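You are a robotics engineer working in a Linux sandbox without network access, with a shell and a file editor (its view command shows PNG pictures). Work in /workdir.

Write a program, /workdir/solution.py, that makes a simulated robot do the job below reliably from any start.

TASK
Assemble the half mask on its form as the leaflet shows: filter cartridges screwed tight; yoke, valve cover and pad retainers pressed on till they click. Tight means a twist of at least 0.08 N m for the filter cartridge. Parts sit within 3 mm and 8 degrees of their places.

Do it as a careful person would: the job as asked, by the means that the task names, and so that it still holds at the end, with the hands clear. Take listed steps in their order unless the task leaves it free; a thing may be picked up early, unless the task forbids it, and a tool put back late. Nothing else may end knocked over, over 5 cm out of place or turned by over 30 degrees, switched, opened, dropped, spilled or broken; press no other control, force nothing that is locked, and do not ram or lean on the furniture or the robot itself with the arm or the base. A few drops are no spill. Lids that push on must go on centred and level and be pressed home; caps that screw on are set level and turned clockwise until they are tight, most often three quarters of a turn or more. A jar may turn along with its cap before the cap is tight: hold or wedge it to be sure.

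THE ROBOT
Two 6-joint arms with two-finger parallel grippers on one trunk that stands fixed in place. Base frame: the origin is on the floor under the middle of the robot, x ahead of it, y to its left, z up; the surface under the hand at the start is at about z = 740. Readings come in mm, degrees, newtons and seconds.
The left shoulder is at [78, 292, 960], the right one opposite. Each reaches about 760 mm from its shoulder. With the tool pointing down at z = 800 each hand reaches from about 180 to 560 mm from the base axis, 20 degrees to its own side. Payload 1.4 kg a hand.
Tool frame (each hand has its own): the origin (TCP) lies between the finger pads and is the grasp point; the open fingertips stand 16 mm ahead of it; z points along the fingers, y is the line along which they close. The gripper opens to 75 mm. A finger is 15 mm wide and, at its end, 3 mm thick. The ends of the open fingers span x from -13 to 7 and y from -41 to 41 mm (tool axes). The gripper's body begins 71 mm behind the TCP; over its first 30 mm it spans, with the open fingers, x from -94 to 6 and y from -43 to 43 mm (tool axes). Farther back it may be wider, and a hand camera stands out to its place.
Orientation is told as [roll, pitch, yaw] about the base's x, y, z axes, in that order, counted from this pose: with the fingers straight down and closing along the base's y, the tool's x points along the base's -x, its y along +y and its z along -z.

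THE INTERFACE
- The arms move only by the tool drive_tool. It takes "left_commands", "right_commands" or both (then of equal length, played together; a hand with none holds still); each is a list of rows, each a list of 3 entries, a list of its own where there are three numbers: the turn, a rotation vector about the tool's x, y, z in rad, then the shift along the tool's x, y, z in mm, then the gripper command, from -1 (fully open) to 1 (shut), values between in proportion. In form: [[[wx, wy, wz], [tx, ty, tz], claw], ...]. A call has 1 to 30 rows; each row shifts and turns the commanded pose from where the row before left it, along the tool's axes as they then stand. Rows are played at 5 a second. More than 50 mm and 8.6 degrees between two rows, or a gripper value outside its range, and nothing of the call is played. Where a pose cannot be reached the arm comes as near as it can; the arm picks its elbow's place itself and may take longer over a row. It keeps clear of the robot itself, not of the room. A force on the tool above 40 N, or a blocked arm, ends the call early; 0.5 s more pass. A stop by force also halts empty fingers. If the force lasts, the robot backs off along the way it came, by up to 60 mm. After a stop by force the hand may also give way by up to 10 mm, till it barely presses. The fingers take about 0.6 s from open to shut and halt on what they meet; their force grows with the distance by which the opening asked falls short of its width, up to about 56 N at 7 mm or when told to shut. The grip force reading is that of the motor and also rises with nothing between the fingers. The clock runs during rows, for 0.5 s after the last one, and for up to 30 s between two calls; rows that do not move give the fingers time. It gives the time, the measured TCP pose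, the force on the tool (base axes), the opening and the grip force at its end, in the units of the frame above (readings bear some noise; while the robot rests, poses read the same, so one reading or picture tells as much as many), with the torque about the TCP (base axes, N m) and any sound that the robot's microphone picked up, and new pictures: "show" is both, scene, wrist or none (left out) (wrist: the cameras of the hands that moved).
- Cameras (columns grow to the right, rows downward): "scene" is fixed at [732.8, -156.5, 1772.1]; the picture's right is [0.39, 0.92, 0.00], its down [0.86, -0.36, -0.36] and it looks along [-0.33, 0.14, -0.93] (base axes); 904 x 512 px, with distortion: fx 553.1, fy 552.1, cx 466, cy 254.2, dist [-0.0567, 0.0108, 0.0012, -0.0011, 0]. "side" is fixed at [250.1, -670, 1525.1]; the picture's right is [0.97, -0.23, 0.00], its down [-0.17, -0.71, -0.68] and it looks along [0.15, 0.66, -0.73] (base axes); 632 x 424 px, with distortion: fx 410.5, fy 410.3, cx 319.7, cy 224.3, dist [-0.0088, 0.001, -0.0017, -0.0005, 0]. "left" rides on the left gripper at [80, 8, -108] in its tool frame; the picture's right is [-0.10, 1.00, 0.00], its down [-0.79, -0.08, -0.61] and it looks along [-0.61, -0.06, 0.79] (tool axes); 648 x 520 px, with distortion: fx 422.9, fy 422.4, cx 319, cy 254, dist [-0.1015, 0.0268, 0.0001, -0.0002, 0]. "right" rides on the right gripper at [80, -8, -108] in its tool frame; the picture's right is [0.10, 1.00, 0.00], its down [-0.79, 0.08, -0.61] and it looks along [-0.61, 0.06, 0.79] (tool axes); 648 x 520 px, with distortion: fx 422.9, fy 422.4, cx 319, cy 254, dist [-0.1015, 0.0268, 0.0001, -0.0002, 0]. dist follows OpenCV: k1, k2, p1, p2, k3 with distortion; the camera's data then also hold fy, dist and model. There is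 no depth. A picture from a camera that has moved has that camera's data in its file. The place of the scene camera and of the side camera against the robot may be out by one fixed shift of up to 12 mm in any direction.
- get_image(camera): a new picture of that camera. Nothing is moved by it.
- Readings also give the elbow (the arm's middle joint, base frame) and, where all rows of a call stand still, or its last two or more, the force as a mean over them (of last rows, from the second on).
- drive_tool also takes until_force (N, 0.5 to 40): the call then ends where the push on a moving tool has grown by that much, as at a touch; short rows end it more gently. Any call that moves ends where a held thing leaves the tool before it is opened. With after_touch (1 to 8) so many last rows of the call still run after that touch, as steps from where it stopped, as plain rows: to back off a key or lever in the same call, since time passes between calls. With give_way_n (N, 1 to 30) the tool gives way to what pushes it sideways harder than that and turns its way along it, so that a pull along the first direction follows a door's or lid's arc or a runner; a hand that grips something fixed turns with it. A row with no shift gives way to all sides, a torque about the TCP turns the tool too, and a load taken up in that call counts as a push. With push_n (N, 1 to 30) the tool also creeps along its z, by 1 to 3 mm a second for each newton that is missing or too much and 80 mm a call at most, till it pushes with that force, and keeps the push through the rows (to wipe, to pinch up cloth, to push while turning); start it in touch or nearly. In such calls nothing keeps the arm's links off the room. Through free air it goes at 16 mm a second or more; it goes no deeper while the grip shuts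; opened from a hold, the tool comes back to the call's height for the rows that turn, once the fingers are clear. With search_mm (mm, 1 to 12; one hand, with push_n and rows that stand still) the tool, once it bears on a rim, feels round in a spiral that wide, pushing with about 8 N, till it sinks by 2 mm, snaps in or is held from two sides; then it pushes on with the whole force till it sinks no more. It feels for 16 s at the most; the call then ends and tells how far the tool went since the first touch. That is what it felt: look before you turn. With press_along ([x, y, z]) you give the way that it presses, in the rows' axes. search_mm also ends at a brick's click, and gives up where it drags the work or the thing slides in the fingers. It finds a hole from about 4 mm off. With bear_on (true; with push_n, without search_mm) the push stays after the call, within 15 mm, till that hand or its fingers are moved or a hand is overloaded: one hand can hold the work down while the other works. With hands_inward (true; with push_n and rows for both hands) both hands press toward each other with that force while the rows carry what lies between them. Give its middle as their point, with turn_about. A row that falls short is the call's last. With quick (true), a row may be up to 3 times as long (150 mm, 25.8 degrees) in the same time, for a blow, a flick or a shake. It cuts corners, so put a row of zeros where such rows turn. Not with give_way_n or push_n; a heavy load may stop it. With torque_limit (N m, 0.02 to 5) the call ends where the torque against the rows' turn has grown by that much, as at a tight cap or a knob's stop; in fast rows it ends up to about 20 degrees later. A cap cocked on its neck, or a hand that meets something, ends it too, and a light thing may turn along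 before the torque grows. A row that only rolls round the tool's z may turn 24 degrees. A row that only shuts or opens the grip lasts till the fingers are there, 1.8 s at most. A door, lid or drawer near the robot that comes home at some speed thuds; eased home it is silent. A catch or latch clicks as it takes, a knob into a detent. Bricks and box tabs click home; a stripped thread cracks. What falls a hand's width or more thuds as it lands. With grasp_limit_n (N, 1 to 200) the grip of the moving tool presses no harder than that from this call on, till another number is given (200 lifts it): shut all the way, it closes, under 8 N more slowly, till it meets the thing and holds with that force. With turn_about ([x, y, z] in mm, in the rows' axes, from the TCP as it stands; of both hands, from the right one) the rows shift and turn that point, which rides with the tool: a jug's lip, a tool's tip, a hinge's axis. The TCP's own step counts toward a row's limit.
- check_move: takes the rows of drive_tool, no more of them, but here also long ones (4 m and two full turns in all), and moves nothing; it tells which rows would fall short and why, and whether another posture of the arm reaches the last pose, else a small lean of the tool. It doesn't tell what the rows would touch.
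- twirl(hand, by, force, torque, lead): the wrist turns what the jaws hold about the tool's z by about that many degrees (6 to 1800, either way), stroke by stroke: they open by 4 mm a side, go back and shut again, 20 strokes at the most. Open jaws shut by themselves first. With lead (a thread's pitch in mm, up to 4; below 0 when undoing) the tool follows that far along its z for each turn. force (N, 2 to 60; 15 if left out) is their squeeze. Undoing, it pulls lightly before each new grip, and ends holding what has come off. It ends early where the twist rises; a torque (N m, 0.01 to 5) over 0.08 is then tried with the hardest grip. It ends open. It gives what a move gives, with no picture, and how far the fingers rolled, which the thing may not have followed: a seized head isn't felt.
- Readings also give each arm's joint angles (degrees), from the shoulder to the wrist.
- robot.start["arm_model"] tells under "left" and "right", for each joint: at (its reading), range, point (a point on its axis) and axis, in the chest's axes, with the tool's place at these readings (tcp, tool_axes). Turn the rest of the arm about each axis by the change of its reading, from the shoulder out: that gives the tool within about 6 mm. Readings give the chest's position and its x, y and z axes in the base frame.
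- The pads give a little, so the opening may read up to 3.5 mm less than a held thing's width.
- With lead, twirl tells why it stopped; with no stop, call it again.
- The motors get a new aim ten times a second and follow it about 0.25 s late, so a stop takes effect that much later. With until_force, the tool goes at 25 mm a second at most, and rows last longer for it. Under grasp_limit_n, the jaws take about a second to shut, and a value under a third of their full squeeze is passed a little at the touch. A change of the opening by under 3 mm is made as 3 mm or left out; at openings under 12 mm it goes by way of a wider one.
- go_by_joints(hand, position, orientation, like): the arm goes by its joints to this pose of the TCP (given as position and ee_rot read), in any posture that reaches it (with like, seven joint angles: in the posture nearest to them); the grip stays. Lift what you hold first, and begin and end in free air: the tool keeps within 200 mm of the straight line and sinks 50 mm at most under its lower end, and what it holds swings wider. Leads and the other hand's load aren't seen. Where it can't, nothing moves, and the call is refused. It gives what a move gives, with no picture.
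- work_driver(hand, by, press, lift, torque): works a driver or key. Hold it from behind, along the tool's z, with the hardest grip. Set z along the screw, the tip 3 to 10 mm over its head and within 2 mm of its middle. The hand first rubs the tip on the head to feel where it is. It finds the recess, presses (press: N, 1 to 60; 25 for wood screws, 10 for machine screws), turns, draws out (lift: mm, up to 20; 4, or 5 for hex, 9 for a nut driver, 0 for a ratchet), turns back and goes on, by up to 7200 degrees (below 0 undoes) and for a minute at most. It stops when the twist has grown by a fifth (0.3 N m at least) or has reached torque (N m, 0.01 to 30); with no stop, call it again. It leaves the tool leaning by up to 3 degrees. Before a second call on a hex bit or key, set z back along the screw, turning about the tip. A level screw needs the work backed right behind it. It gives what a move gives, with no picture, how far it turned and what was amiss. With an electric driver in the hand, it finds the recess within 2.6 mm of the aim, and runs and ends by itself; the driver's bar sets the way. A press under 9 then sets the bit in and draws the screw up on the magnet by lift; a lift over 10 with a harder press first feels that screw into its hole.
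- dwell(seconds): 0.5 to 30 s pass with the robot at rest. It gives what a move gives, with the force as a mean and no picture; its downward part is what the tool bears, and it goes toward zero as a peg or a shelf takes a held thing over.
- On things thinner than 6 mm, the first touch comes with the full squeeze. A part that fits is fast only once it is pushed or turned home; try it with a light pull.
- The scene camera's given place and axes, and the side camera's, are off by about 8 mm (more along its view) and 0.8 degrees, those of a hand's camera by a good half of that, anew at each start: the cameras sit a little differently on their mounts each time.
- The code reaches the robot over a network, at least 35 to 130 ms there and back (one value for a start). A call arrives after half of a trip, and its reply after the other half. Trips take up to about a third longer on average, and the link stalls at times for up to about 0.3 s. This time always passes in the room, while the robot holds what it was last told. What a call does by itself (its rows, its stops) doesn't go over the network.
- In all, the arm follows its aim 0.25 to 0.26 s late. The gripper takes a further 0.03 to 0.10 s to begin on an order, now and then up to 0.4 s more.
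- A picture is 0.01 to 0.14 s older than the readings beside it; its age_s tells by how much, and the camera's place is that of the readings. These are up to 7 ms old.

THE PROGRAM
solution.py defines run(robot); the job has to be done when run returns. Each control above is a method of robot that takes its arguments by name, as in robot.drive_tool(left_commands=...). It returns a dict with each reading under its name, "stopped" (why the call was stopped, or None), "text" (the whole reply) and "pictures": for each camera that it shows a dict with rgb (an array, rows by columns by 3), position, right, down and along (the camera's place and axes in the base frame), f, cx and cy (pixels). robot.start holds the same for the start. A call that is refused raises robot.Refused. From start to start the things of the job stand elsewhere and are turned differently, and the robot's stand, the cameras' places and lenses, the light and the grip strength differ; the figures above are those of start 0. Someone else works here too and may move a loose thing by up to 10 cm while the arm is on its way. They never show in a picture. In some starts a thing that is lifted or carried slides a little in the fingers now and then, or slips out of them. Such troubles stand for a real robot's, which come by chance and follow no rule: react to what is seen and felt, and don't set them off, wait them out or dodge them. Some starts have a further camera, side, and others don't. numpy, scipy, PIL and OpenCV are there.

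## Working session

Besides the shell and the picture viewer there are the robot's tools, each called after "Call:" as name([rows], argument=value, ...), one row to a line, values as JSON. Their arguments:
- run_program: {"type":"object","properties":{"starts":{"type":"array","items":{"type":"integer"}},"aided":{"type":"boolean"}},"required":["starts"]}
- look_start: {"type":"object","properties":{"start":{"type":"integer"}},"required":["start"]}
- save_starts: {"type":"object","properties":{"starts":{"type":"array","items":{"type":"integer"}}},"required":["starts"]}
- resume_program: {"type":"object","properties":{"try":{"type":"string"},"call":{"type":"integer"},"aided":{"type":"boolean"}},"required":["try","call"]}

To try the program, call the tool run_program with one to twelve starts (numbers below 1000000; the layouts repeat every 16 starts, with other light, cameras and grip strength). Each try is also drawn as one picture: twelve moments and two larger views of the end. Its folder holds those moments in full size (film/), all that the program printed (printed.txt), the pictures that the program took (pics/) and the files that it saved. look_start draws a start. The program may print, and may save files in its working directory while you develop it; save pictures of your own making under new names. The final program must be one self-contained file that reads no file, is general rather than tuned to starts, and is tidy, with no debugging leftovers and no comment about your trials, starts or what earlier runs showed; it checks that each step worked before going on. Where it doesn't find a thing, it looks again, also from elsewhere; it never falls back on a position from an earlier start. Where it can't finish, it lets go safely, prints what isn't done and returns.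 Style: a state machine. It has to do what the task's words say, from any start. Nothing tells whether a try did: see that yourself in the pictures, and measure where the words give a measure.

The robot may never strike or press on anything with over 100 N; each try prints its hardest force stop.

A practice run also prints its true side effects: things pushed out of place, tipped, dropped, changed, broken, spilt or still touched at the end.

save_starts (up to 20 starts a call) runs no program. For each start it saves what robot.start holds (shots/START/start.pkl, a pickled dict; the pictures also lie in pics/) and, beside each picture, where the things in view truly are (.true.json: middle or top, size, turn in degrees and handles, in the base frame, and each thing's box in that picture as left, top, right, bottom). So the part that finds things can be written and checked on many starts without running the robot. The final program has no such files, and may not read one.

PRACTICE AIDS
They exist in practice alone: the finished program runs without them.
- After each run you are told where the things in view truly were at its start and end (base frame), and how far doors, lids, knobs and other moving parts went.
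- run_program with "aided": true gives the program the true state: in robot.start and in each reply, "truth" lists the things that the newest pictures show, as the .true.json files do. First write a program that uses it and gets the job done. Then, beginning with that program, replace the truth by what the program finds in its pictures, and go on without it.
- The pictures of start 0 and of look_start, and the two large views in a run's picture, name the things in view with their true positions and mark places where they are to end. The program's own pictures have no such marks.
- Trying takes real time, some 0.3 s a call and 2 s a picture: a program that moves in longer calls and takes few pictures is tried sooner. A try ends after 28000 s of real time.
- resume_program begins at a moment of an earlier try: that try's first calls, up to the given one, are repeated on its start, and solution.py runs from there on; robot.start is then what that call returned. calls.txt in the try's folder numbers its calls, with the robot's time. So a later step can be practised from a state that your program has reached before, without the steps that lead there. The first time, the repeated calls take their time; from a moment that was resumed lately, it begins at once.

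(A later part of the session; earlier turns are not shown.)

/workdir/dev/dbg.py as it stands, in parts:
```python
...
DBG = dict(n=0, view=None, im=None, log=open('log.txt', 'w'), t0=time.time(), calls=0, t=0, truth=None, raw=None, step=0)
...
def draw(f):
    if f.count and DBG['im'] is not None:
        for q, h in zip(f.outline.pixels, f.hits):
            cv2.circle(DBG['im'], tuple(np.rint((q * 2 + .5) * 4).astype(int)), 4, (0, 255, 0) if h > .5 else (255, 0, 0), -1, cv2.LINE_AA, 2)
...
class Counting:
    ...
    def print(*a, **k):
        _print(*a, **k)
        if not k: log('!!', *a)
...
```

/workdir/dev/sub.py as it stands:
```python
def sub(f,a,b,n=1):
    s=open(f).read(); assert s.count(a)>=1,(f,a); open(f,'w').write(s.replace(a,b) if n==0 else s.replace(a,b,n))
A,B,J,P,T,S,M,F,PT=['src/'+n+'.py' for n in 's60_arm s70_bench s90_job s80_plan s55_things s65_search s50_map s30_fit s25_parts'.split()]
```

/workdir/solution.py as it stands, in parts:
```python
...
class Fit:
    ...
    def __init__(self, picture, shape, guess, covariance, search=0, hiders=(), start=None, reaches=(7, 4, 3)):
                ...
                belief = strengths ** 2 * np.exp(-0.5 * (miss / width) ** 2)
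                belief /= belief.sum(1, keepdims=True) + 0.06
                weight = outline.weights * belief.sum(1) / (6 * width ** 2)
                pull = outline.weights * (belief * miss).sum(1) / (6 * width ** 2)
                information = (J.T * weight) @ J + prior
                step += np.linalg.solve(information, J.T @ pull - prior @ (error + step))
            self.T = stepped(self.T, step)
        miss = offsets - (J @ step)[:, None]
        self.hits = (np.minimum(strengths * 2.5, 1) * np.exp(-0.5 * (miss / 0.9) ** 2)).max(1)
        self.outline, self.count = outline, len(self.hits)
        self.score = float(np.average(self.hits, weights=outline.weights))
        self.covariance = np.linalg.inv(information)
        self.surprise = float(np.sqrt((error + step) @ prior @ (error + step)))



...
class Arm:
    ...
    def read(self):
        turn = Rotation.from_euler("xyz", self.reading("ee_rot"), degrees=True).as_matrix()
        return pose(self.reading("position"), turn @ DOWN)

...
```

```bash
cd /workdir/dev; cat src/s80_plan.py
```

```text
# ---------------------------------------------------------------- choosing grips and ways

class Seat:
    """Where a part belongs, in the frame of the thing that takes it (mm).

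    `mouth` and `rest` are heights over the seat: where the two first meet, and where the part lies till it is fast.
    A press-on part is pushed with the fingertips `span` apart."""

    def __init__(self, kind, base, at, mouth, rest=0.0, yaw=0.0, within=0.7, span=None, screwed=False, leans=(0,)):
        self.kind, self.base, self.local, self.mouth, self.rest = kind, base, upright(at, yaw), mouth, rest
        self.within, self.span, self.screwed, self.leans = within, span, screwed, leans
        self.part, self.hold, self.pressed, self.done, self.troubles, self.rounds = None, None, False, False, 0, 0

    @property
    def place(self):
        return self.base.part.place @ self.local


Carry = collections.namedtuple("Carry", "score arm grip width spot", defaults=(-99.0, None, None, 0.0, None))


def opening(width):
    return min(75.0, width + 23)


def lean_cost(lean):
    """A part goes on best when it is level; at a steep lean it can wedge."""
    return 0.4 * np.abs(lean) + 2 * np.maximum(np.abs(lean) - 16, 0)


def grip_comforts(bench, arm, thing, place, without=(), leans=(0,)):
    """The comfort of each of a thing's grips with it at `place`, or rolled about its own x by one of the `leans`.
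    Poses near those in which it could not be taken count less."""
    kind, scores = thing.kind, np.full(len(thing.kind.grips), -99.0)
    for width, lean in itertools.product(np.unique(kind.widths), leans):
        some = kind.widths == width
        poses = place @ pose(turn=rot(X * lean * DEG)) @ kind.grips[some]
        comforts = bench.comfort(arm, poses, opening(width), [thing, *without])
        scores[some] = np.maximum(scores[some], comforts - lean_cost(lean))
    for T in thing.bad_grips:
        steps = inv(T) @ place @ kind.grips
        cosines = (np.einsum("kii->k", steps[:, :3, :3]) - 1) / 2
        alike = (np.linalg.norm(steps[:, :3, 3], axis=1) < 25) & (cosines > np.cos(18 * DEG))
        scores[alike & (scores > 0)] *= 0.6
    return scores


def departures(bench, thing, place):
    """For each arm, the comfort of each grip on a thing that stands at a place."""
    return {arm: grip_comforts(bench, arm, thing, place) for arm in bench.arms.values()}


def arrivals(bench, thing, goal, without=(), leans=(0,)):
    """For each arm and grip, the best comfort at a goal over the turns that make no difference to the part."""
    period, around, found = thing.kind.period, len(Kind.AROUND), {}
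    for arm in bench.arms.values():
        comforts = np.max([grip_comforts(bench, arm, thing, goal @ upright((0, 0, 0), turn), without, leans)
                           for turn in np.arange(0, 360, period or 360)], 0)
        found[arm] = comforts if period else np.tile(comforts.reshape(around, -1).max(0), around)
    return found


def best_carry(kind, takes, gives, steepness):
    """The best arm and grip from each arm's comforts at both ends. Tilts that hide a seat cost by `steepness`."""
    best, beyond = Carry(), kind.tilts - np.clip(kind.tilts, 0, 30)
    for arm in takes:
        take, give = takes[arm], gives[arm]
        score = np.minimum(take, give) + 0.25 * (take + give) - kind.costs
        score -= 0.12 * np.abs(kind.tilts - 12) + steepness * beyond ** 2
        score[np.minimum(take, give) < 0] = -99
        best = better(best, Carry(score.max(), arm, kind.grips[score.argmax()], kind.widths[score.argmax()]))
    return best


def free_spots(bench, thing, near):
    """Places on the bare table with room for a thing, the handiest first."""
    x, y = np.mgrid[280:481:25, -330:331:30].reshape(2, -1)
    gaps = level_gaps(np.c_[x, y], bench.lumps([thing]), thing.kind.radius)
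    cells = (np.c_[x, y] - Survey.GRID[0, 0]).T / Survey.STEP
    bare = ndimage.map_coordinates(bench.openness, cells, order=1) - thing.kind.radius
    handy = np.minimum(gaps, 55) - 100 * (bare < 5) - 0.08 * np.hypot(x - near[0], y - near[1])
    handy -= 0.12 * np.abs(x - 380) + 0.1 * np.maximum(np.abs(y) - 120, 0)
    spots = []
    for k in np.argsort(-handy):
        if gaps[k] > 14 and all(np.hypot(x[k] - a, y[k] - b) > 70 for a, b, _ in spots):
            spots.append((x[k], y[k], bench.room.table))
    return spots


def plan_carry(bench, thing, seat):
    """The carry that brings a thing to its seat, or else to a spot on the table from which it will go there well."""
    kind, takes = thing.kind, departures(bench, thing, thing.place)
    gives = arrivals(bench, thing, seat.place, [seat.base.part], seat.leans)
    best, ideal = best_carry(kind, takes, gives, 0.04), best_carry(kind, gives, gives, 0.04).score
    if max(take.max() for take in takes.values()) < 0:
        return best
    period = max(kind.period, 1)
    for at, yaw in itertools.product(free_spots(bench, thing, seat.place[:2, 3])[:5], np.arange(0, period, 30)):
        if best.score > min(12, ideal - 5.5):
            break
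        spot = upright(at, yaw_of(seat.place) + wrap(yaw * 7 % period))
        onward = best_carry(kind, departures(bench, thing, spot), gives, 0.04)
        if onward.score - 5 > best.score:
            first = best_carry(kind, takes, arrivals(bench, thing, spot), 0.0)
            best = better(best, first._replace(score=min(first.score + 6, onward.score - 5), spot=spot))
    return best


def plan_clearing(bench, thing):
    """The carry that brings a thing to any handy spot on the table."""
    takes, best = departures(bench, thing, thing.place), Carry()
    for spot in map(upright, free_spots(bench, thing, thing.place[:2, 3])[:3]):
        best = better(best, best_carry(thing.kind, takes, arrivals(bench, thing, spot), 0.0)._replace(spot=spot))
    return best


def plan_rescue(bench, thing):
    """The carry for a stray part: the fingers close across its axis, and come as nearly from its top as they can."""
    kind, place, best = thing.kind, thing.place, Carry()
    deeper = 0.15 * kind.widths[0] * np.sin(min(lean_of(place), 90) * DEG)
    for arm, short in itertools.product(bench.arms.values(), (0, 0.14, 0.28)):
        foot = apply(place, kind.middle) - kind.middle + Z * (short * kind.height - deeper)
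        level = upright(foot, yaw_of(place) * bool(kind.period))
        grips, comforts = inv(place) @ level @ kind.grips, grip_comforts(bench, arm, thing, level)
        askew, tilts = np.abs(grips[:, 2, 1]), np.arctan2(-grips[:, 2, 0], -grips[:, 2, 2]) / DEG
        score = np.minimum(comforts, 12) - 40 * (askew + short) - kind.costs
        score -= 0.4 * np.maximum(np.abs(tilts - 10) - 30, 0) + 0.05 * np.abs(kind.tilts - 12)
        score[(comforts < 0) | (askew > 0.6)] = -99
        best = better(best, Carry(score.max(), arm, grips[score.argmax()], kind.widths[score.argmax()]))
    return best


def plan_stance(bench, arm, goal, without, leans=(0,), any_turn=False, about=X):
    """How the held part is best turned and rolled as it comes down on a goal; None if the hand cannot get it there."""
    kind = arm.load.kind
    turns = np.arange(0, 360, 5 if any_turn or not kind.period else kind.period)
    stances = np.array([upright((0, 0, 0), turn) @ pose(turn=rot(about * lean * DEG))
                        for lean in leans for turn in turns])
    comforts = bench.comfort(arm, goal @ stances @ inv(arm.in_hand), arm.width + 10, without)
    scores = comforts - np.repeat(lean_cost(leans), len(turns))
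    return stances[scores.argmax()] if comforts.max() > 0 else None


def plan_rest(bench, arm, spot):
    """The pose in which the held part is let go at a spot: on the table, else just over it, else leaning."""
    about, rim = arm.in_hand[1, :3], np.vstack([data[:, 0] for data, *_ in arm.load.kind.shape.edges])
    options = [(height, 0, any_turn) for height in (0, 3, 6, 10) for any_turn in (False, True)]
    options += [(2 - min((rim @ rot(about * lean * DEG)[2]).min(), 0), lean, True)
                for size in range(8, 140, 8) for lean in (-size, size)]
    for height, lean, any_turn in options:
        stance = plan_stance(bench, arm, raised(spot, height), [], (lean,), any_turn, about)
        if stance is not None:
            return raised(spot, height) @ stance
    return None


def plan_spot(bench, arm):
    """A spot on the table where the held part can be set down, as upright as may be."""
    rests = {at: plan_rest(bench, arm, upright(at)) for at in free_spots(bench, arm.load, arm.tool[:2, 3])}
    leans = {at: lean_of(rest) + 2 * rank for rank, (at, rest) in enumerate(rests.items()) if rest is not None}
    if not leans:
        raise Trouble(f"there is no room for the {arm.load.kind.name}")
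    return upright(min(leans, key=leans.get))


def plan_drag(bench, thing):
    """The arm, the tool's pose with the shut fingertips just behind a thing, and the shift that draws it in.
    The yoke is drawn by its nearer end, which also swings it round. A thing on the mask is pushed off it.
    Gives None if no fingertip gets behind it."""
    kind, middle, options = thing.kind, apply(thing.place, thing.kind.middle), []
    middle[2] = middle[2] - 4 if middle[2] > bench.room.table + 45 else bench.room.table
    lumps, shares = bench.lumps([thing]), np.linspace(0, 1, 8)[:, None]
    lumps = lumps[lumps[:, 6] > middle[2]]
    for arm, angle, length in itertools.product(bench.arms.values(), np.arange(0, 360, 20), (45, 75)):
        way = rot(Z * angle * DEG)[:, 0]
        track = middle + shares * length * way
        gaps = level_gaps(track, lumps, kind.radius)
        if gaps.min() > min(gaps[0] - 2, 5):
            reach = np.hypot(*(track[-1] - waist(arm.hand))[:2])
            options.append((0.3 * min(gaps[-1], 30) - 0.15 * abs(reach - 400), arm, way, length))
    leans = np.array(list(itertools.product((-20, 0, 20), range(5, 66, 3), range(-60, 61, 30))))
    for _, arm, way, length in sorted(options, key=lambda option: -option[0])[:14]:
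        out, lengthwise = middle - waist(arm.hand), thing.place[:3, 0]
        nearer_end = middle - 25 * np.copysign(1, lengthwise @ out) * lengthwise
        anchor, half = (nearer_end, 10) if kind is YOKE else (middle, kind.radius)
        axes = [leaning(bearing_of(out) + turn, tilt) @ rot(Z * roll * DEG) for turn, tilt, roll in leans]
        for behind in np.arange(7, 45, 6):
            poses = np.array([pose(anchor - (half + behind) * way + 4 * Z - R @ TIP, R) for R in axes])
            scores = bench.comfort(arm, poses, 0, rise=20) - np.abs(leans) @ (0.1, 0.15, 0.1)
            T, shift = poses[scores.argmax()], (behind + length) * way
            stroke = np.array([moved(T, step) for step in shares * shift])
            if scores.max() > -90 and bench.comfort(arm, stroke, 0, [thing], rise=20).min() > 0:
                return arm, T, shift
    return None


def plan_push(bench, point, span, without, facing=None):
    """The arm and the tool's axes for pushing down on a point: upright, and near the azimuth `facing` if given."""
    best = (-np.inf, None, None)
    for arm in bench.arms.values():
        bearing = bearing_of(point - waist(arm.hand))
        azimuths = bearing + np.arange(-40, 41, 5)
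        for tilt in np.arange(4, 50, 2):
            poses = np.array([pose(point - R @ TIP, R) for R in (leaning(azimuth, tilt) for azimuth in azimuths)])
            comforts = bench.comfort(arm, poses, span, without, rise=20)
            scores = np.minimum(comforts, 11) - 0.8 * tilt - 0.08 * np.abs(azimuths - bearing)
            if facing is not None:
                scores -= 0.6 * np.maximum(np.abs(wrap(azimuths - facing)) - 12, 0)
            best = better(best, (scores.max(), arm, poses[scores.argmax(), :3, :3]))
    if best[0] < -90:
        raise Trouble("no hand can push there")
    return best[1:]


def plan_strokes(bench, thing):
    """The arm, the tilt and the arc of azimuths (first, last) over which a cartridge is turned at one grip."""
    azimuths, best = np.arange(-120, 120, 3.0), (0, None)
    for arm, tilt in itertools.product(bench.arms.values(), np.arange(10, 46, 5)):
        poses = np.array([pose(thing.place[:3, 3]) @ thing.kind.grip(0, 0, azimuth, tilt) for azimuth in azimuths])
        arcs, count = ndimage.label(bench.comfort(arm, poses, 68, [thing], rise=10) > 7)
        for arc in (azimuths[arcs == k + 1] for k in range(count)):
            half = min(np.ptp(arc), 96) / 2
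            best = better(best, (2 * half - 0.6 * tilt, arm, tilt, arc.mean() + half, arc.mean() - half))
    if best[1] is None:
        raise Trouble("no hand can turn it")
    return best[1:]
```

```bash
cd /workdir/dev; python - <<'E'
from sub import *
sub(F, """        self.hits = (np.minimum(strengths * 2.5, 1) * np.exp(-0.5 * (miss / 0.9) ** 2)).max(1)
        self.outline, self.count = outline, len(self.hits)
        self.score = float(np.average(self.hits, weights=outline.weights))
""", """        hits = (np.minimum(strengths * 2.5, 1) * np.exp(-0.5 * (miss / 0.9) ** 2)).max(1)
        self.score, self.count = float(np.average(hits, weights=outline.weights)), len(hits)
""")
s=open('dbg.py').read()
s=s.replace("    if f.count and DBG['im'] is not None:","    if hasattr(f, 'hits') and DBG['im'] is not None:")
open('dbg.py','w').write(s)
E
grep -n "\.hits\|\.outline\b" src/*.py
python - <<'E'
import re,glob
for f in sorted(glob.glob('/workdir/dev/src/s*.py')):
    s=open(f).read()
    if f.endswith('s10_math.py'): s2=s.rstrip('\n')+'\n'
    else: s2='\n\n'+s.strip('\n')+'\n'
    if s2!=s: print('norm',f); open(f,'w').write(s2)
E
./build.sh; cp -r src bak/src_063; wc ../solution.py; awk 'length>120' ../solution.py | wc -l; python -m pyflakes ../solution.py 2>&1 | head; python -c "
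import re;s=open('/workdir/solution.py').read();print(len(re.findall(r'\n\n\n\n',s)), 'truth' in s, 'open(' in s)"; cd /workdir; python -c "import solution; print('ok')"; sed -n '/def travel/,/def park/p' dev/src/s70_bench.py
```

```text
norm /workdir/dev/src/s10_math.py
norm /workdir/dev/src/s20_shape.py
norm /workdir/dev/src/s30_fit.py
  2353  15023 119756 ../solution.py
0
python3.13: No module named pyflakes
0 False False
ok
    def travel(self, arm, T):
        way = self.way(arm, T)
        if way is None:
            raise Trouble("there is no free way")
        arm.go(way)

    def approach(self, arm, T, height):
        """Travel to a height over a pose, or as near to that height as the arm reaches."""
        heights = [h for h in np.linspace(height, min(height, 20), 8) if arm.slack(raised(T, h)) > 0.5]
        if not heights:
            raise Trouble("a pose is out of reach")
        self.travel(arm, raised(T, heights[0]))

    def back_off(self, arm):
        """Rise from whatever the hand may touch."""
        arm.drift = np.eye(4)
        heights = [h for h in (30, 20, 10) if arm.slack(raised(arm.tool, h)) > 0]
        if heights and arm.tool[2, 3] < self.room.table + 150:
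            arm.move(raised(arm.tool, heights[0]), speed=6)

    def park(self, arm, aside=390):
```

Call:
run_program(starts=[192,193,194,195,196,197,198,199,200,201,202,203])

```text
start 192: the program ran to its end; ended at 1226 s after 819 calls; force stops 0; side effects: none; picture: runs/063_start192/film.png
truly, at the start (base frame, mm): mask facepiece middle [589.0, 153.0, 773.0], turned -89.0 degrees; inlet valve middle [447.0, 154.0, 748.0], turned 134.0 degrees; inlet valve middle [475.0, 327.0, 748.0], turned -105.0 degrees; outlet valve middle [601.0, 334.0, 748.0], turned -16.0 degrees; dust pad middle [479.0, -238.0, 745.0], turned -161.0 degrees; dust pad middle [655.0, -242.0, 745.0], turned -25.0 degrees; valve cover middle [478.0, 404.0, 752.0], turned -105.0 degrees; strap yoke middle [436.0, 254.0, 746.0], turned 157.0 degrees; filter cartridge middle [302.0, 35.0, 758.0], turned 129.0 degrees; pad retainer middle [370.0, -371.0, 747.0], turned -13.0 degrees; filter cartridge middle [318.0, -79.0, 758.0], turned 15.0 degrees; pad retainer middle [554.0, -184.0, 747.0], turned 179.0 degrees
truly, at the end (base frame, mm): mask facepiece middle [554.0, -20.0, 783.0], turned -91.0 degrees; inlet valve middle [556.0, -59.0, 820.0], turned 103.0 degrees; outlet valve middle [514.0, -19.0, 820.0], turned -61.0 degrees; dust pad middle [557.0, 20.0, 844.0], turned -143.0 degrees; dust pad middle [556.0, -59.0, 844.0], turned -2.0 degrees; valve cover middle [514.0, -19.0, 821.0], turned -156.0 degrees; strap yoke middle [595.0, -20.0, 808.0], turned 89.0 degrees; filter cartridge middle [556.0, 20.0, 826.0], turned -73.0 degrees; pad retainer middle [556.0, -60.0, 845.0], turned 26.0 degrees; filter cartridge middle [556.0, -60.0, 826.0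], turned 158.0 degrees; pad retainer middle [556.0, 20.0, 845.0], turned -169.0 degrees; yellow wedge middle [493.0, -609.0, 753.0], turned 180.0 degrees

start 193: the program ran to its end; ended at 1254 s after 798 calls; force stops 0; side effects: none; picture: runs/063_start193/film.png
truly, at the start (base frame, mm): mask facepiece middle [506.0, 289.0, 773.0], turned -43.0 degrees; inlet valve middle [543.0, 38.0, 748.0], turned -155.0 degrees; inlet valve middle [643.0, -25.0, 748.0], turned -124.0 degrees; outlet valve middle [573.0, 127.0, 748.0], turned -45.0 degrees; dust pad middle [560.0, -311.0, 745.0], turned -152.0 degrees; dust pad middle [270.0, -260.0, 745.0], turned -14.0 degrees; valve cover middle [272.0, 78.0, 752.0], turned -111.0 degrees; strap yoke middle [624.0, 222.0, 746.0], turned -95.0 degrees; filter cartridge middle [457.0, -241.0, 758.0], turned -162.0 degrees; pad retainer middle [462.0, -346.0, 747.0], turned 83.0 degrees; filter cartridge middle [359.0, -166.0, 758.0], turned -68.0 degrees; pad retainer middle [465.0, -464.0, 747.0], turned -10.0 degrees
truly, at the end (base frame, mm): mask facepiece middle [554.0, -120.0, 783.0], turned -91.0 degrees; inlet valve middle [556.0, -161.0, 820.0], turned -179.0 degrees; inlet valve middle [557.0, -81.0, 820.0], turned -101.0 degrees; outlet valve middle [514.0, -120.0, 820.0], turned -67.0 degrees; dust pad middle [557.0, -81.0, 844.0], turned -123.0 degrees; dust pad middle [555.0, -161.0, 844.0], turned 79.0 degrees; valve cover middle [514.0, -119.0, 821.0], turned -156.0 degrees; strap yoke middle [595.0, -121.0, 808.0], turned -90.0 degrees; filter cartridge middle [557.0, -80.0, 826.0], turned 12.0 degrees; pad retainer middle [555.0, -160.0, 845.0], turned 104.0 degrees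; filter cartridge middle [555.0, -160.0, 826.0], turned 92.0 degrees; pad retainer middle [557.0, -80.0, 845.0], turned 35.0 degrees
DRAG: the yoke is not where it was

start 194: the program ran to its end; ended at 1251 s after 774 calls; force stops 0; side effects: none; picture: runs/063_start194/film.png
truly, at the start (base frame, mm): mask facepiece middle [633.0, 300.0, 773.0], turned 149.0 degrees; inlet valve middle [327.0, 161.0, 748.0], turned -161.0 degrees; inlet valve middle [446.0, 60.0, 748.0], turned 131.0 degrees; outlet valve middle [335.0, -32.0, 748.0], turned -93.0 degrees; dust pad middle [288.0, -360.0, 745.0], turned -158.0 degrees; dust pad middle [359.0, -157.0, 745.0], turned -48.0 degrees; valve cover middle [373.0, 268.0, 752.0], turned 112.0 degrees; strap yoke middle [429.0, -10.0, 746.0], turned -168.0 degrees; filter cartridge middle [326.0, -487.0, 758.0], turned -140.0 degrees; pad retainer middle [625.0, -466.0, 747.0], turned -179.0 degrees; filter cartridge middle [360.0, -580.0, 758.0], turned -178.0 degrees; pad retainer middle [575.0, -328.0, 747.0], turned 55.0 degrees
truly, at the end (base frame, mm): mask facepiece middle [554.0, -120.0, 783.0], turned -91.0 degrees; inlet valve middle [555.0, -160.0, 820.0], turned 148.0 degrees; inlet valve middle [557.0, -81.0, 820.0], turned 110.0 degrees; outlet valve middle [514.0, -120.0, 820.0], turned -114.0 degrees; dust pad middle [554.0, -160.0, 844.0], turned -84.0 degrees; dust pad middle [556.0, -81.0, 844.0], turned -47.0 degrees; valve cover middle [514.0, -119.0, 821.0], turned 139.0 degrees; strap yoke middle [595.0, -121.0, 808.0], turned -91.0 degrees; filter cartridge middle [555.0, -160.0, 826.0], turned 88.0 degrees; pad retainer middle [555.0, -160.0, 845.0],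 turned -145.0 degrees; filter cartridge middle [557.0, -80.0, 826.0], turned 65.0 degrees; pad retainer middle [557.0, -80.0, 845.0], turned 85.0 degrees
FETCH: the outlet valve is not where it was

start 195: the program ran to its end; ended at 1161 s after 253 calls; force stops 0; side effects: none; picture: runs/063_start195/film.png
truly, at the start (base frame, mm): mask facepiece middle [572.0, 56.0, 773.0], turned -156.0 degrees; inlet valve middle [638.0, 265.0, 748.0], turned 142.0 degrees; inlet valve middle [495.0, -227.0, 748.0], turned 132.0 degrees; outlet valve middle [521.0, 258.0, 748.0], turned 155.0 degrees; dust pad middle [389.0, -171.0, 745.0], turned -22.0 degrees; dust pad middle [330.0, -295.0, 745.0], turned -136.0 degrees; valve cover middle [322.0, 153.0, 752.0], turned 65.0 degrees; strap yoke middle [683.0, 183.0, 746.0], turned -162.0 degrees; filter cartridge middle [571.0, -432.0, 758.0], turned -112.0 degrees; pad retainer middle [513.0, -299.0, 747.0], turned 121.0 degrees; filter cartridge middle [368.0, -75.0, 758.0], turned -174.0 degrees; pad retainer middle [729.0, -427.0, 747.0], turned -69.0 degrees; yellow wedge middle [493.0, -709.0, 753.0], turned 180.0 degrees
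truly, at the end (base frame, mm): mask facepiece middle [380.0, 292.0, 773.0], turned -89.0 degrees; inlet valve middle [638.0, 265.0, 748.0], turned 142.0 degrees; inlet valve middle [495.0, -227.0, 748.0], turned 132.0 degrees; outlet valve middle [521.0, 258.0, 748.0], turned 155.0 degrees; dust pad middle [389.0, -171.0, 745.0], turned -22.0 degrees; dust pad middle [330.0, -295.0, 745.0], turned -136.0 degrees; valve cover middle [322.0, 153.0, 752.0], turned 65.0 degrees; strap yoke middle [683.0, 183.0, 746.0], turned -162.0 degrees; filter cartridge middle [571.0, -432.0, 758.0], turned -112.0 degrees; pad retainer middle [513.0, -299.0, 747.0], turned 121.0 degrees; filter cartridge middle [368.0, -75.0, 758.0], turned -174.0 degrees; pad retainer middle [729.0, -427.0, 747.0], turned -69.0 degrees
FETCH: the facepiece is not where it was
FETCH: the facepiece is not where it was
FETCH: the facepiece is not where it was
FETCH: the facepiece is not where it was
FETCH: the facepiece is not where it was
FETCH: the facepiece is not where it was
Not done: the facepiece is not fitted.
Not done: the yoke is not fitted.
Not done: the outlet valve is not fitted.
Not done: the inlet valve is not fitted.
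Not done: the inlet valve is not fitted.
Not done: the valve cover is not fitted.
Not done: the cartridge is not fitted.
Not done: the cartridge is not fitted.
Not done: the dust pad is not fitted.
Not done: the dust pad is not fitted.
Not done: the retainer is not fitted.
Not done: the retainer is not fitted.

start 196: the program ran to its end; ended at 1665 s after 1038 calls; force stops 0; side effects: none; picture: runs/063_start196/film.png
truly, at the start (base frame, mm): mask facepiece middle [514.0, 201.0, 773.0], turned 164.0 degrees; inlet valve middle [670.0, 222.0, 748.0], turned -19.0 degrees; inlet valve middle [364.0, 174.0, 748.0], turned -176.0 degrees; outlet valve middle [526.0, 342.0, 748.0], turned 57.0 degrees; dust pad middle [352.0, 17.0, 745.0], turned -83.0 degrees; dust pad middle [501.0, -179.0, 745.0], turned 177.0 degrees; valve cover middle [579.0, 382.0, 752.0], turned 178.0 degrees; strap yoke middle [757.0, 355.0, 746.0], turned -67.0 degrees; filter cartridge middle [432.0, 52.0, 758.0], turned -171.0 degrees; pad retainer middle [493.0, -420.0, 747.0], turned 139.0 degrees; filter cartridge middle [407.0, -175.0, 758.0], turned -44.0 degrees; pad retainer middle [774.0, -307.0, 747.0], turned 93.0 degrees
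truly, at the end (base frame, mm): mask facepiece middle [554.0, -20.0, 783.0], turned -91.0 degrees; inlet valve middle [556.0, -61.0, 820.0], turned -43.0 degrees; inlet valve middle [557.0, 20.0, 820.0], turned -168.0 degrees; outlet valve middle [514.0, -20.0, 820.0], turned 25.0 degrees; dust pad middle [557.0, 20.0, 844.0], turned -64.0 degrees; dust pad middle [556.0, -61.0, 844.0], turned -167.0 degrees; valve cover middle [514.0, -20.0, 821.0], turned 132.0 degrees; strap yoke middle [595.0, -21.0, 808.0], turned -91.0 degrees; filter cartridge middle [556.0, -60.0, 826.0], turned 1.0 degrees; pad retainer middle [557.0, 20.0, 845.0], turned -176.0 degrees; filter cartridge middle [557.0, 20.0, 826.0], turned 149.0 degrees; pad retainer middle [556.0, -60.0, 845.0], turned 125.0 degrees; yellow wedge middle [493.0, -609.0, 753.0], turned 180.0 degrees
OFFER: the facepiece slipped out of the fingers
OFFER: the cartridge does not come to rest over its seat

start 197: the program ran to its end; ended at 1606 s after 1035 calls; force stops 0; side effects: none; picture: runs/063_start197/film.png
truly, at the start (base frame, mm): mask facepiece middle [326.0, 177.0, 773.0], turned -85.0 degrees; inlet valve middle [362.0, 288.0, 748.0], turned 16.0 degrees; inlet valve middle [475.0, 474.0, 748.0], turned -10.0 degrees; outlet valve middle [266.0, 282.0, 748.0], turned 108.0 degrees; dust pad middle [441.0, 37.0, 745.0], turned -65.0 degrees; dust pad middle [491.0, -53.0, 745.0], turned 95.0 degrees; valve cover middle [630.0, 423.0, 752.0], turned -81.0 degrees; strap yoke middle [540.0, 315.0, 746.0], turned 8.0 degrees; filter cartridge middle [618.0, 11.0, 758.0], turned -122.0 degrees; pad retainer middle [422.0, -255.0, 747.0], turned -45.0 degrees;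 filter cartridge middle [328.0, 55.0, 758.0], turned 41.0 degrees; pad retainer middle [566.0, -236.0, 747.0], turned 31.0 degrees; yellow wedge middle [493.0, -409.0, 753.0], turned 180.0 degrees; red wedge middle [475.0, -522.0, 753.0], turned -3.0 degrees; red wedge middle [590.0, -409.0, 753.0], turned 0.0 degrees; yellow wedge middle [493.0, -635.0, 753.0], turned -177.0 degrees
truly, at the end (base frame, mm): mask facepiece middle [554.0, 179.0, 783.0], turned -90.0 degrees; inlet valve middle [556.0, 140.0, 820.0], turned -8.0 degrees; inlet valve middle [557.0, 219.0, 820.0], turned -46.0 degrees; outlet valve middle [515.0, 180.0, 820.0], turned 123.0 degrees; dust pad middle [557.0, 219.0, 844.0], turned -54.0 degrees; dust pad middle [556.0, 139.0, 844.0], turned 101.0 degrees; valve cover middle [514.0, 179.0, 821.0], turned -101.0 degrees; strap yoke middle [595.0, 179.0, 808.0], turned -90.0 degrees; filter cartridge middle [556.0, 139.0, 826.0], turned 131.0 degrees; pad retainer middle [557.0, 219.0, 845.0], turned 15.0 degrees; filter cartridge middle [557.0, 219.0, 826.0], turned -90.0 degrees; pad retainer middle [556.0, 139.0, 845.0], turned 123.0 degrees; yellow wedge middle [493.0, -409.0, 753.0], turned 180.0 degrees; red wedge middle [475.0, -522.0, 753.0], turned -3.0 degrees; yellow wedge middle [493.0, -635.0, 753.0], turned -177.0 degrees; red wedge middle [590.0, -409.0, 753.0], turned 0.0 degrees
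OFFER: the cartridge slipped out of the fingers
STAGE: the cartridge slipped out of the fingers
FETCH: the cartridge slipped out of the fingers
FETCH: the retainer is not where it was

start 198: the program ran to its end; ended at 1177 s after 731 calls; force stops 0; side effects: none; picture: runs/063_start198/film.png
truly, at the start (base frame, mm): mask facepiece middle [584.0, 98.0, 773.0], turned -93.0 degrees; inlet valve middle [474.0, 23.0, 748.0], turned 118.0 degrees; inlet valve middle [416.0, 12.0, 748.0], turned -50.0 degrees; outlet valve middle [517.0, 232.0, 748.0], turned 135.0 degrees; dust pad middle [379.0, -85.0, 745.0], turned 36.0 degrees; dust pad middle [336.0, -224.0, 745.0], turned -86.0 degrees; valve cover middle [344.0, -3.0, 752.0], turned 90.0 degrees; strap yoke middle [325.0, 112.0, 746.0], turned -60.0 degrees; filter cartridge middle [470.0, -255.0, 758.0], turned -6.0 degrees; pad retainer middle [241.0, -309.0, 747.0], turned 74.0 degrees; filter cartridge middle [478.0, -375.0, 758.0], turned 152.0 degrees; pad retainer middle [597.0, -337.0, 747.0], turned 102.0 degrees; yellow wedge middle [493.0, -709.0, 753.0], turned 180.0 degrees
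truly, at the end (base frame, mm): mask facepiece middle [554.0, -120.0, 783.0], turned -91.0 degrees; inlet valve middle [556.0, -160.0, 820.0], turned 92.0 degrees; inlet valve middle [558.0, -81.0, 820.0], turned -70.0 degrees; outlet valve middle [515.0, -119.0, 820.0], turned 99.0 degrees; dust pad middle [557.0, -80.0, 844.0], turned 23.0 degrees; dust pad middle [555.0, -160.0, 844.0], turned -81.0 degrees; valve cover middle [514.0, -119.0, 821.0], turned 67.0 degrees; strap yoke middle [595.0, -121.0, 808.0], turned -91.0 degrees; filter cartridge middle [555.0, -160.0, 826.0], turned 154.0 degrees; pad retainer middle [555.0, -160.0, 845.0], turned 94.0 degrees; filter cartridge middle [557.0, -80.0, 826.0], turned 7.0 degrees; pad retainer middle [557.0, -80.0, 845.0], turned 127.0 degrees

start 199: the program ran to its end; ended at 1139 s after 738 calls; force stops 0; side effects: none; picture: runs/063_start199/film.png
truly, at the start (base frame, mm): mask facepiece middle [614.0, 17.0, 773.0], turned 180.0 degrees; inlet valve middle [453.0, 62.0, 748.0], turned -72.0 degrees; inlet valve middle [404.0, -163.0, 748.0], turned -98.0 degrees; outlet valve middle [460.0, 116.0, 748.0], turned -98.0 degrees; dust pad middle [378.0, -573.0, 745.0], turned 83.0 degrees; dust pad middle [476.0, -323.0, 745.0], turned 143.0 degrees; valve cover middle [387.0, 79.0, 752.0], turned -154.0 degrees; strap yoke middle [710.0, 213.0, 746.0], turned 143.0 degrees; filter cartridge middle [431.0, -15.0, 758.0], turned -99.0 degrees; pad retainer middle [395.0, -411.0, 747.0], turned 106.0 degrees; filter cartridge middle [388.0, -266.0, 758.0], turned 74.0 degrees; pad retainer middle [653.0, -435.0, 747.0], turned 107.0 degrees
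truly, at the end (base frame, mm): mask facepiece middle [554.0, -171.0, 783.0], turned -91.0 degrees; inlet valve middle [555.0, -210.0, 820.0], turned -108.0 degrees; inlet valve middle [557.0, -130.0, 820.0], turned -101.0 degrees; outlet valve middle [515.0, -170.0, 820.0], turned -128.0 degrees; dust pad middle [556.0, -131.0, 844.0], turned 138.0 degrees; dust pad middle [555.0, -211.0, 844.0], turned 158.0 degrees; valve cover middle [514.0, -170.0, 821.0], turned 169.0 degrees; strap yoke middle [595.0, -171.0, 808.0], turned 89.0 degrees; filter cartridge middle [557.0, -131.0, 826.0], turned 59.0 degrees; pad retainer middle [557.0, -131.0, 845.0], turned 141.0 degrees; filter cartridge middle [555.0, -211.0, 826.0], turned -103.0 degrees; pad retainer middle [555.0, -211.0, 845.0], turned 122.0 degrees

start 200: the program ran to its end; ended at 1407 s after 889 calls; force stops 0; side effects: none; picture: runs/063_start200/film.png
truly, at the start (base frame, mm): mask facepiece middle [717.0, 336.0, 773.0], turned 65.0 degrees; inlet valve middle [597.0, 337.0, 748.0], turned 170.0 degrees; inlet valve middle [557.0, -199.0, 748.0], turned -86.0 degrees; outlet valve middle [520.0, 314.0, 748.0], turned 155.0 degrees; dust pad middle [486.0, -162.0, 745.0], turned -86.0 degrees; dust pad middle [337.0, -211.0, 745.0], turned 47.0 degrees; valve cover middle [532.0, 428.0, 752.0], turned -58.0 degrees; strap yoke middle [228.0, 97.0, 746.0], turned -140.0 degrees; filter cartridge middle [392.0, -98.0, 758.0], turned -154.0 degrees; pad retainer middle [418.0, -362.0, 747.0], turned 50.0 degrees; filter cartridge middle [375.0, -3.0, 758.0], turned -35.0 degrees; pad retainer middle [716.0, -327.0, 747.0], turned -121.0 degrees
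truly, at the end (base frame, mm): mask facepiece middle [554.0, -20.0, 783.0], turned -90.0 degrees; inlet valve middle [557.0, 19.0, 820.0], turned 137.0 degrees; inlet valve middle [557.0, -60.0, 820.0], turned -72.0 degrees; outlet valve middle [514.0, -19.0, 820.0], turned 122.0 degrees; dust pad middle [556.0, -59.0, 844.0], turned -77.0 degrees; dust pad middle [557.0, 20.0, 844.0], turned 78.0 degrees; valve cover middle [514.0, -20.0, 821.0], turned -107.0 degrees; strap yoke middle [595.0, -20.0, 808.0], turned 91.0 degrees; filter cartridge middle [556.0, -60.0, 826.0], turned 6.0 degrees; pad retainer middle [557.0, 20.0, 845.0], turned 84.0 degrees; filter cartridge middle [557.0, 20.0, 826.0], turned 125.0 degrees; pad retainer middle [556.0, -60.0, 845.0], turned -94.0 degrees; yellow wedge middle [493.0, -609.0, 753.0], turned 180.0 degrees

start 201: the program ran to its end; ended at 1295 s after 893 calls; force stops 0; side effects: none; picture: runs/063_start201/film.png
truly, at the start (base frame, mm): mask facepiece middle [576.0, 127.0, 773.0], turned -68.0 degrees; inlet valve middle [415.0, 144.0, 748.0], turned -125.0 degrees; inlet valve middle [480.0, 15.0, 748.0], turned -25.0 degrees; outlet valve middle [540.0, 243.0, 748.0], turned -43.0 degrees; dust pad middle [637.0, -426.0, 745.0], turned -122.0 degrees; dust pad middle [410.0, -184.0, 745.0], turned -63.0 degrees; valve cover middle [451.0, 266.0, 752.0], turned 53.0 degrees; strap yoke middle [569.0, 324.0, 746.0], turned 25.0 degrees; filter cartridge middle [345.0, -32.0, 758.0], turned 30.0 degrees; pad retainer middle [612.0, -332.0, 747.0], turned -14.0 degrees; filter cartridge middle [461.0, -284.0, 758.0], turned 167.0 degrees; pad retainer middle [501.0, -478.0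, 747.0], turned 121.0 degrees; yellow wedge middle [493.0, -709.0, 753.0], turned 180.0 degrees
truly, at the end (base frame, mm): mask facepiece middle [554.0, -120.0, 783.0], turned -91.0 degrees; inlet valve middle [555.0, -160.0, 820.0], turned -166.0 degrees; inlet valve middle [556.0, -81.0, 820.0], turned -33.0 degrees; outlet valve middle [515.0, -120.0, 820.0], turned -78.0 degrees; dust pad middle [556.0, -160.0, 844.0], turned -88.0 degrees; dust pad middle [557.0, -79.0, 844.0], turned -61.0 degrees; valve cover middle [514.0, -120.0, 821.0], turned 18.0 degrees; strap yoke middle [595.0, -121.0, 808.0], turned -90.0 degrees; filter cartridge middle [556.0, -160.0, 826.0], turned 175.0 degrees; pad retainer middle [556.0, -160.0, 845.0], turned 0.0 degrees; filter cartridge middle [557.0, -80.0, 826.0], turned 7.0 degrees; pad retainer middle [557.0, -80.0, 845.0], turned 161.0 degrees

start 202: the program ran to its end; ended at 1265 s after 847 calls; force stops 0; side effects: none; picture: runs/063_start202/film.png
truly, at the start (base frame, mm): mask facepiece middle [548.0, 155.0, 773.0], turned 33.0 degrees; inlet valve middle [468.0, 276.0, 748.0], turned -82.0 degrees; inlet valve middle [350.0, -117.0, 748.0], turned 149.0 degrees; outlet valve middle [413.0, 226.0, 748.0], turned -16.0 degrees; dust pad middle [664.0, -327.0, 745.0], turned -9.0 degrees; dust pad middle [437.0, -296.0, 745.0], turned 98.0 degrees; valve cover middle [333.0, 145.0, 752.0], turned -115.0 degrees; strap yoke middle [623.0, 300.0, 746.0], turned -36.0 degrees; filter cartridge middle [438.0, -179.0, 758.0], turned -155.0 degrees; pad retainer middle [431.0, -397.0, 747.0], turned 144.0 degrees; filter cartridge middle [438.0, -76.0, 758.0], turned 24.0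 degrees; pad retainer middle [451.0, -537.0, 747.0], turned 179.0 degrees; yellow wedge middle [493.0, -659.0, 753.0], turned 180.0 degrees; red wedge middle [475.0, -772.0, 753.0], turned -3.0 degrees; red wedge middle [590.0, -659.0, 753.0], turned 0.0 degrees
truly, at the end (base frame, mm): mask facepiece middle [554.0, -70.0, 783.0], turned -91.0 degrees; inlet valve middle [555.0, -110.0, 820.0], turned -146.0 degrees; inlet valve middle [557.0, -31.0, 820.0], turned 144.0 degrees; outlet valve middle [515.0, -69.0, 820.0], turned -45.0 degrees; dust pad middle [555.0, -111.0, 844.0], turned 11.0 degrees; dust pad middle [558.0, -30.0, 844.0], turned 132.0 degrees; valve cover middle [514.0, -69.0, 821.0], turned -150.0 degrees; strap yoke middle [595.0, -71.0, 808.0], turned -91.0 degrees; filter cartridge middle [557.0, -30.0, 826.0], turned 30.0 degrees; pad retainer middle [555.0, -110.0, 845.0], turned 179.0 degrees; filter cartridge middle [555.0, -110.0, 826.0], turned -156.0 degrees; pad retainer middle [557.0, -30.0, 845.0], turned -121.0 degrees; yellow wedge middle [493.0, -659.0, 753.0], turned 180.0 degrees

start 203: the program ran to its end; ended at 1199 s after 757 calls; force stops 0; side effects: none; picture: runs/063_start203/film.png
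truly, at the start (base frame, mm): mask facepiece middle [697.0, 179.0, 773.0], turned 113.0 degrees; inlet valve middle [464.0, 195.0, 748.0], turned 40.0 degrees; inlet valve middle [630.0, 49.0, 748.0], turned -33.0 degrees; outlet valve middle [475.0, -31.0, 748.0], turned -152.0 degrees; dust pad middle [378.0, -490.0, 745.0], turned -99.0 degrees; dust pad middle [677.0, -515.0, 745.0], turned -138.0 degrees; valve cover middle [370.0, -96.0, 752.0], turned -88.0 degrees; strap yoke middle [448.0, 79.0, 746.0], turned 14.0 degrees; filter cartridge middle [369.0, -586.0, 758.0], turned -81.0 degrees; pad retainer middle [400.0, -281.0, 747.0], turned 78.0 degrees; filter cartridge middle [517.0, -492.0, 758.0], turned -83.0 degrees; pad retainer middle [543.0, -342.0, 747.0], turned 27.0 degrees
truly, at the end (base frame, mm): mask facepiece middle [554.0, -170.0, 783.0], turned -91.0 degrees; inlet valve middle [556.0, -131.0, 820.0], turned -79.0 degrees; outlet valve middle [514.0, -170.0, 820.0], turned -172.0 degrees; dust pad middle [555.0, -130.0, 844.0], turned -51.0 degrees; dust pad middle [554.0, -210.0, 844.0], turned -154.0 degrees; valve cover middle [514.0, -170.0, 821.0], turned -109.0 degrees; strap yoke middle [595.0, -171.0, 808.0], turned 90.0 degrees; filter cartridge middle [555.0, -210.0, 826.0], turned 143.0 degrees; pad retainer middle [555.0, -210.0, 845.0], turned 88.0 degrees; filter cartridge middle [556.0, -130.0, 826.0], turned 137.0 degrees; pad retainer middle [556.0, -130.0, 845.0], turned 46.0 degrees
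```

```bash
cd /workdir/dev; cmp <(cat src/s*.py) ../solution.py && echo same; R=/workdir/runs/063_start195; ls $R $R/pics | head -150 | tr '\n' ' '; echo; head -c 5000 $R/calls.txt
```

```text
same
/workdir/runs/063_start195: calls.txt film film.png pics printed.txt solution.py  /workdir/runs/063_start195/pics: 000_left.json 000_left.png 000_right.json 000_right.png 000_scene.json 000_scene.png 000_side.json 000_side.png 004_scene.json 004_scene.png 008_left.json 008_left.png 012_left.json 012_left.png 016_left.json 016_left.png 022_right.json 022_right.png 026_right.json 026_right.png 030_right.json 030_right.png 033_scene.json 033_scene.png 038_left.json 038_left.png 044_scene.json 044_scene.png 048_scene.json 048_scene.png 049_scene.json 049_scene.png 054_left.json 054_left.png 058_left.json 058_left.png 062_left.json 062_left.png 067_right.json 067_right.png 072_left.json 072_left.png 076_left.json 076_left.png 081_left.json 081_left.png 085_right.json 085_right.png 089_right.json 089_right.png 093_left.json 093_left.png 097_left.json 097_left.png 100_left.json 100_left.png 104_left.json 104_left.png 111_left.json 111_left.png 114_left.json 114_left.png 120_left.json 120_left.png 122_left.json 122_left.png 128_left.json 128_left.png 131_left.json 131_left.png 136_scene.json 136_scene.png 139_scene.json 139_scene.png 140_scene.json 140_scene.png 144_left.json 144_left.png 148_left.json 148_left.png 153_right.json 153_right.png 159_left.json 159_left.png 163_left.json 163_left.png 168_right.json 168_right.png 174_left.json 174_left.png 178_left.json 178_left.png 181_left.json 181_left.png 185_left.json 185_left.png 188_left.json 188_left.png 191_left.json 191_left.png 195_left.json 195_left.png 200_left.json 200_left.png 204_left.json 204_left.png 209_left.json 209_left.png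 212_left.json 212_left.png 218_left.json 218_left.png 220_left.json 220_left.png 226_left.json 226_left.png 229_left.json 229_left.png 233_scene.json 233_scene.png 236_left.json 236_left.png 240_scene.json 240_scene.png 243_scene.json 243_scene.png 244_scene.json 244_scene.png 248_left.json 248_left.png 252_left.json 252_left.png 256_left.json 256_left.png 259_left.json 259_left.png 263_scene.json 263_scene.png 266_scene.json 266_scene.png 267_scene.json 
1 4.4 s drive_tool
2 7.4 s drive_tool
3 7.5 s get_image
4 11.6 s drive_tool
5 17.6 s drive_tool
6 17.6 s get_image
7 20.7 s drive_tool
8 23.7 s drive_tool
9 23.8 s get_image
10 25.4 s drive_tool
11 29.0 s drive_tool
12 29.0 s get_image
13 35.6 s drive_tool
14 36.8 s drive_tool
15 41.8 s drive_tool
16 41.8 s get_image
17 44.8 s drive_tool
18 48.2 s drive_tool
19 48.2 s get_image
20 49.9 s drive_tool
21 54.9 s drive_tool
22 54.9 s get_image
23 60.2 s drive_tool
24 60.3 s get_image
25 66.6 s drive_tool
26 72.4 s drive_tool
27 72.5 s get_image
28 76.0 s drive_tool
29 79.0 s drive_tool
30 84.8 s drive_tool
31 84.8 s get_image
32 91.0 s drive_tool
33 95.0 s drive_tool
34 95.0 s get_image
35 97.5 s get_image
36 102.1 s drive_tool
37 103.5 s drive_tool
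38 107.9 s drive_tool
39 107.9 s get_image
40 139.1 s drive_tool
41 141.9 s drive_tool
42 142.0 s get_image
43 173.1 s drive_tool
44 177.9 s drive_tool
45 178.0 s get_image
46 211.6 s drive_tool
47 212.8 s drive_tool
48 216.7 s drive_tool
49 216.8 s get_image
50 250.8 s drive_tool
51 251.9 s drive_tool
52 257.7 s drive_tool
53 257.8 s get_image
54 289.0 s drive_tool
55 291.4 s drive_tool
56 291.4 s get_image
57 322.6 s drive_tool
58 323.8 s drive_tool
59 328.2 s drive_tool
60 328.2 s get_image
61 332.6 s drive_tool
62 333.8 s drive_tool
63 337.8 s drive_tool
64 337.8 s get_image
65 348.1 s drive_tool
66 352.9 s drive_tool
67 352.9 s get_image
68 359.5 s drive_tool
69 360.7 s drive_tool
70 363.5 s drive_tool
71 363.6 s get_image
72 394.7 s drive_tool
73 400.4 s drive_tool
74 400.5 s get_image
75 404.0 s drive_tool
76 409.3 s drive_tool
77 409.3 s get_image
78 412.2 s drive_tool
79 413.0 s go_by_joints
80 413.8 s go_by_joints
81 413.8 s get_image
82 416.2 s drive_tool
83 417.0 s go_by_joints
84 417.9 s go_by_joints
85 418.7 s go_by_joints
86 419.5 s go_by_joints
87 419.6 s get_image
88 420.6 s go_by_joints
89 421.4 s go_by_joints
90 421.4 s get_image
91 423.0 s drive_tool
92 425.0 s drive_tool
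93 425.8 s drive_tool
94 427.5 s drive_tool
95 430.1 s drive_tool
96 430.1 s get_image
97 435.4 s drive_tool
98 435.5 s get_image
99 439.1 s drive_tool
100 439.9 s drive_tool
101 441.2 s drive_tool
102 444.4 s drive_tool
103 444.5 s get_image
104 449.9 s drive_tool
105 455.1 s drive_tool
106 455.2 s get_image
107 457.1 s drive_tool
108 460.1 s drive_tool
109 465.7 s drive_tool
110 465.8 s get_image
111 471.9 s drive_tool
112 475.9 s drive_tool
113 476.0 s get_image
114 478.6 s get_image
115 483.1 s drive_tool
116 484.5 s drive_tool
117 488.3 s drive_tool
118 488.3 s get_image
119 519.5 s drive_tool
120 521.9 s drive_tool
121 522.0 s get_image
122 556.9 s drive_tool
123 558.1 s drive_tool
124 562.1 s drive_tool
125 562.2 s get_image
126 593.4 s drive_tool
127 597.4 s drive_tool
128 598.6 s drive_tool
129 603.6 s drive_tool
130 603.6 s get_image
131 634.8 s drive_tool
132 637.2 s drive_tool
133 637.3 s get_image
134 672.3 s drive_tool
135 673.5 s drive_tool
136 677.5 s drive_tool
137 677.6 s get_image
138 708.8 s drive_tool
139 712.8 s drive_tool
140 714.0 s drive_tool
141 716.8 s drive_tool
142 716.8 s get_image
143 747.3 s drive_tool
144 752.9 s drive_tool
145 753.0 s get_image
146 755.3 s drive_tool
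147 759.3 s drive_tool
148 759.4 s get_image
149 785.9 s drive_tool
150 790.1 s drive_tool
151 790.2 s get_image
152 792.1 s drive_tool
153 796.5 s drive_tool
154 796.6 s get_image
155 827.8 s drive_tool
156 831.4 s drive_tool
157 831.5 s get_image
158 837.0 s drive_tool
159 841.9 s drive_tool
160 842.0 s get_image
161 844.2 s drive_tool
162 847.0 s drive_tool
163 847.8 s go_by_joints
164 848.6 s go_by_joints
165 848.6 s get_image
166 851.1 s drive_tool
167 851.9 s go_by_joints
168 852.7 s go_by_joints
169 852.7 s get_image
170 853.7 s go_by_joints
171 854.5 s go_by_joints
172 855.3 s go_by_joints
173 856.1 s go_by_joints
174 856.1 s get_image
175 857.2 s go_by_joints
176 858.0 s go_by_joints
177 858.0 s get_image
178 859.8 s drive_tool
179 861.8 s drive_tool
180 862.6 s drive_tool
181 864.2 s drive_tool
182 866.8 s drive_tool
183 866.8 s get_image
184 874.0 s drive_tool
185 874.1 s get_image
186 877.8 s drive_tool
187 878.5 s drive_tool
188 879.9 s drive_tool
189 883.1 s drive_tool
190 883.1 s get_image
191 893.9 s drive_tool
192 896.3 s drive_tool
193 896.4 s get_image
194 899.0 s drive_tool
195 902.0 s drive_tool
196 905.2 s drive_tool
197 905.2 s get_image
198 912.2 s drive_tool
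199 915.6 s drive_tool
200 915.7 s get_image
201 918.1 s drive_tool
202 921.1 s drive_tool
203 924.5 s drive_tool
204 924.5 s get_image
205 930.6 s drive_tool
206 934.6 s drive_tool
207 934.7 s get_image
208 937.9 s get_image
209 942.6 s drive_tool
210 944.0 s drive_tool
211 947.8 s drive_tool
212 947.8 s get_image
213 979.0 s drive_tool
214 980.2 s drive_tool
215 982.8 s drive_tool
216 982.9 s get_image
217 1014.0 s drive_tool
218 1017.2 s drive_tool
219 1017.3 s get_image
220 1022.1 s drive_tool
221 1025.7 s drive_tool
222 1025.8 s get_image
223 1028.4 s drive_tool
224 1031.4 s drive_tool
225 1034.6 s d
```

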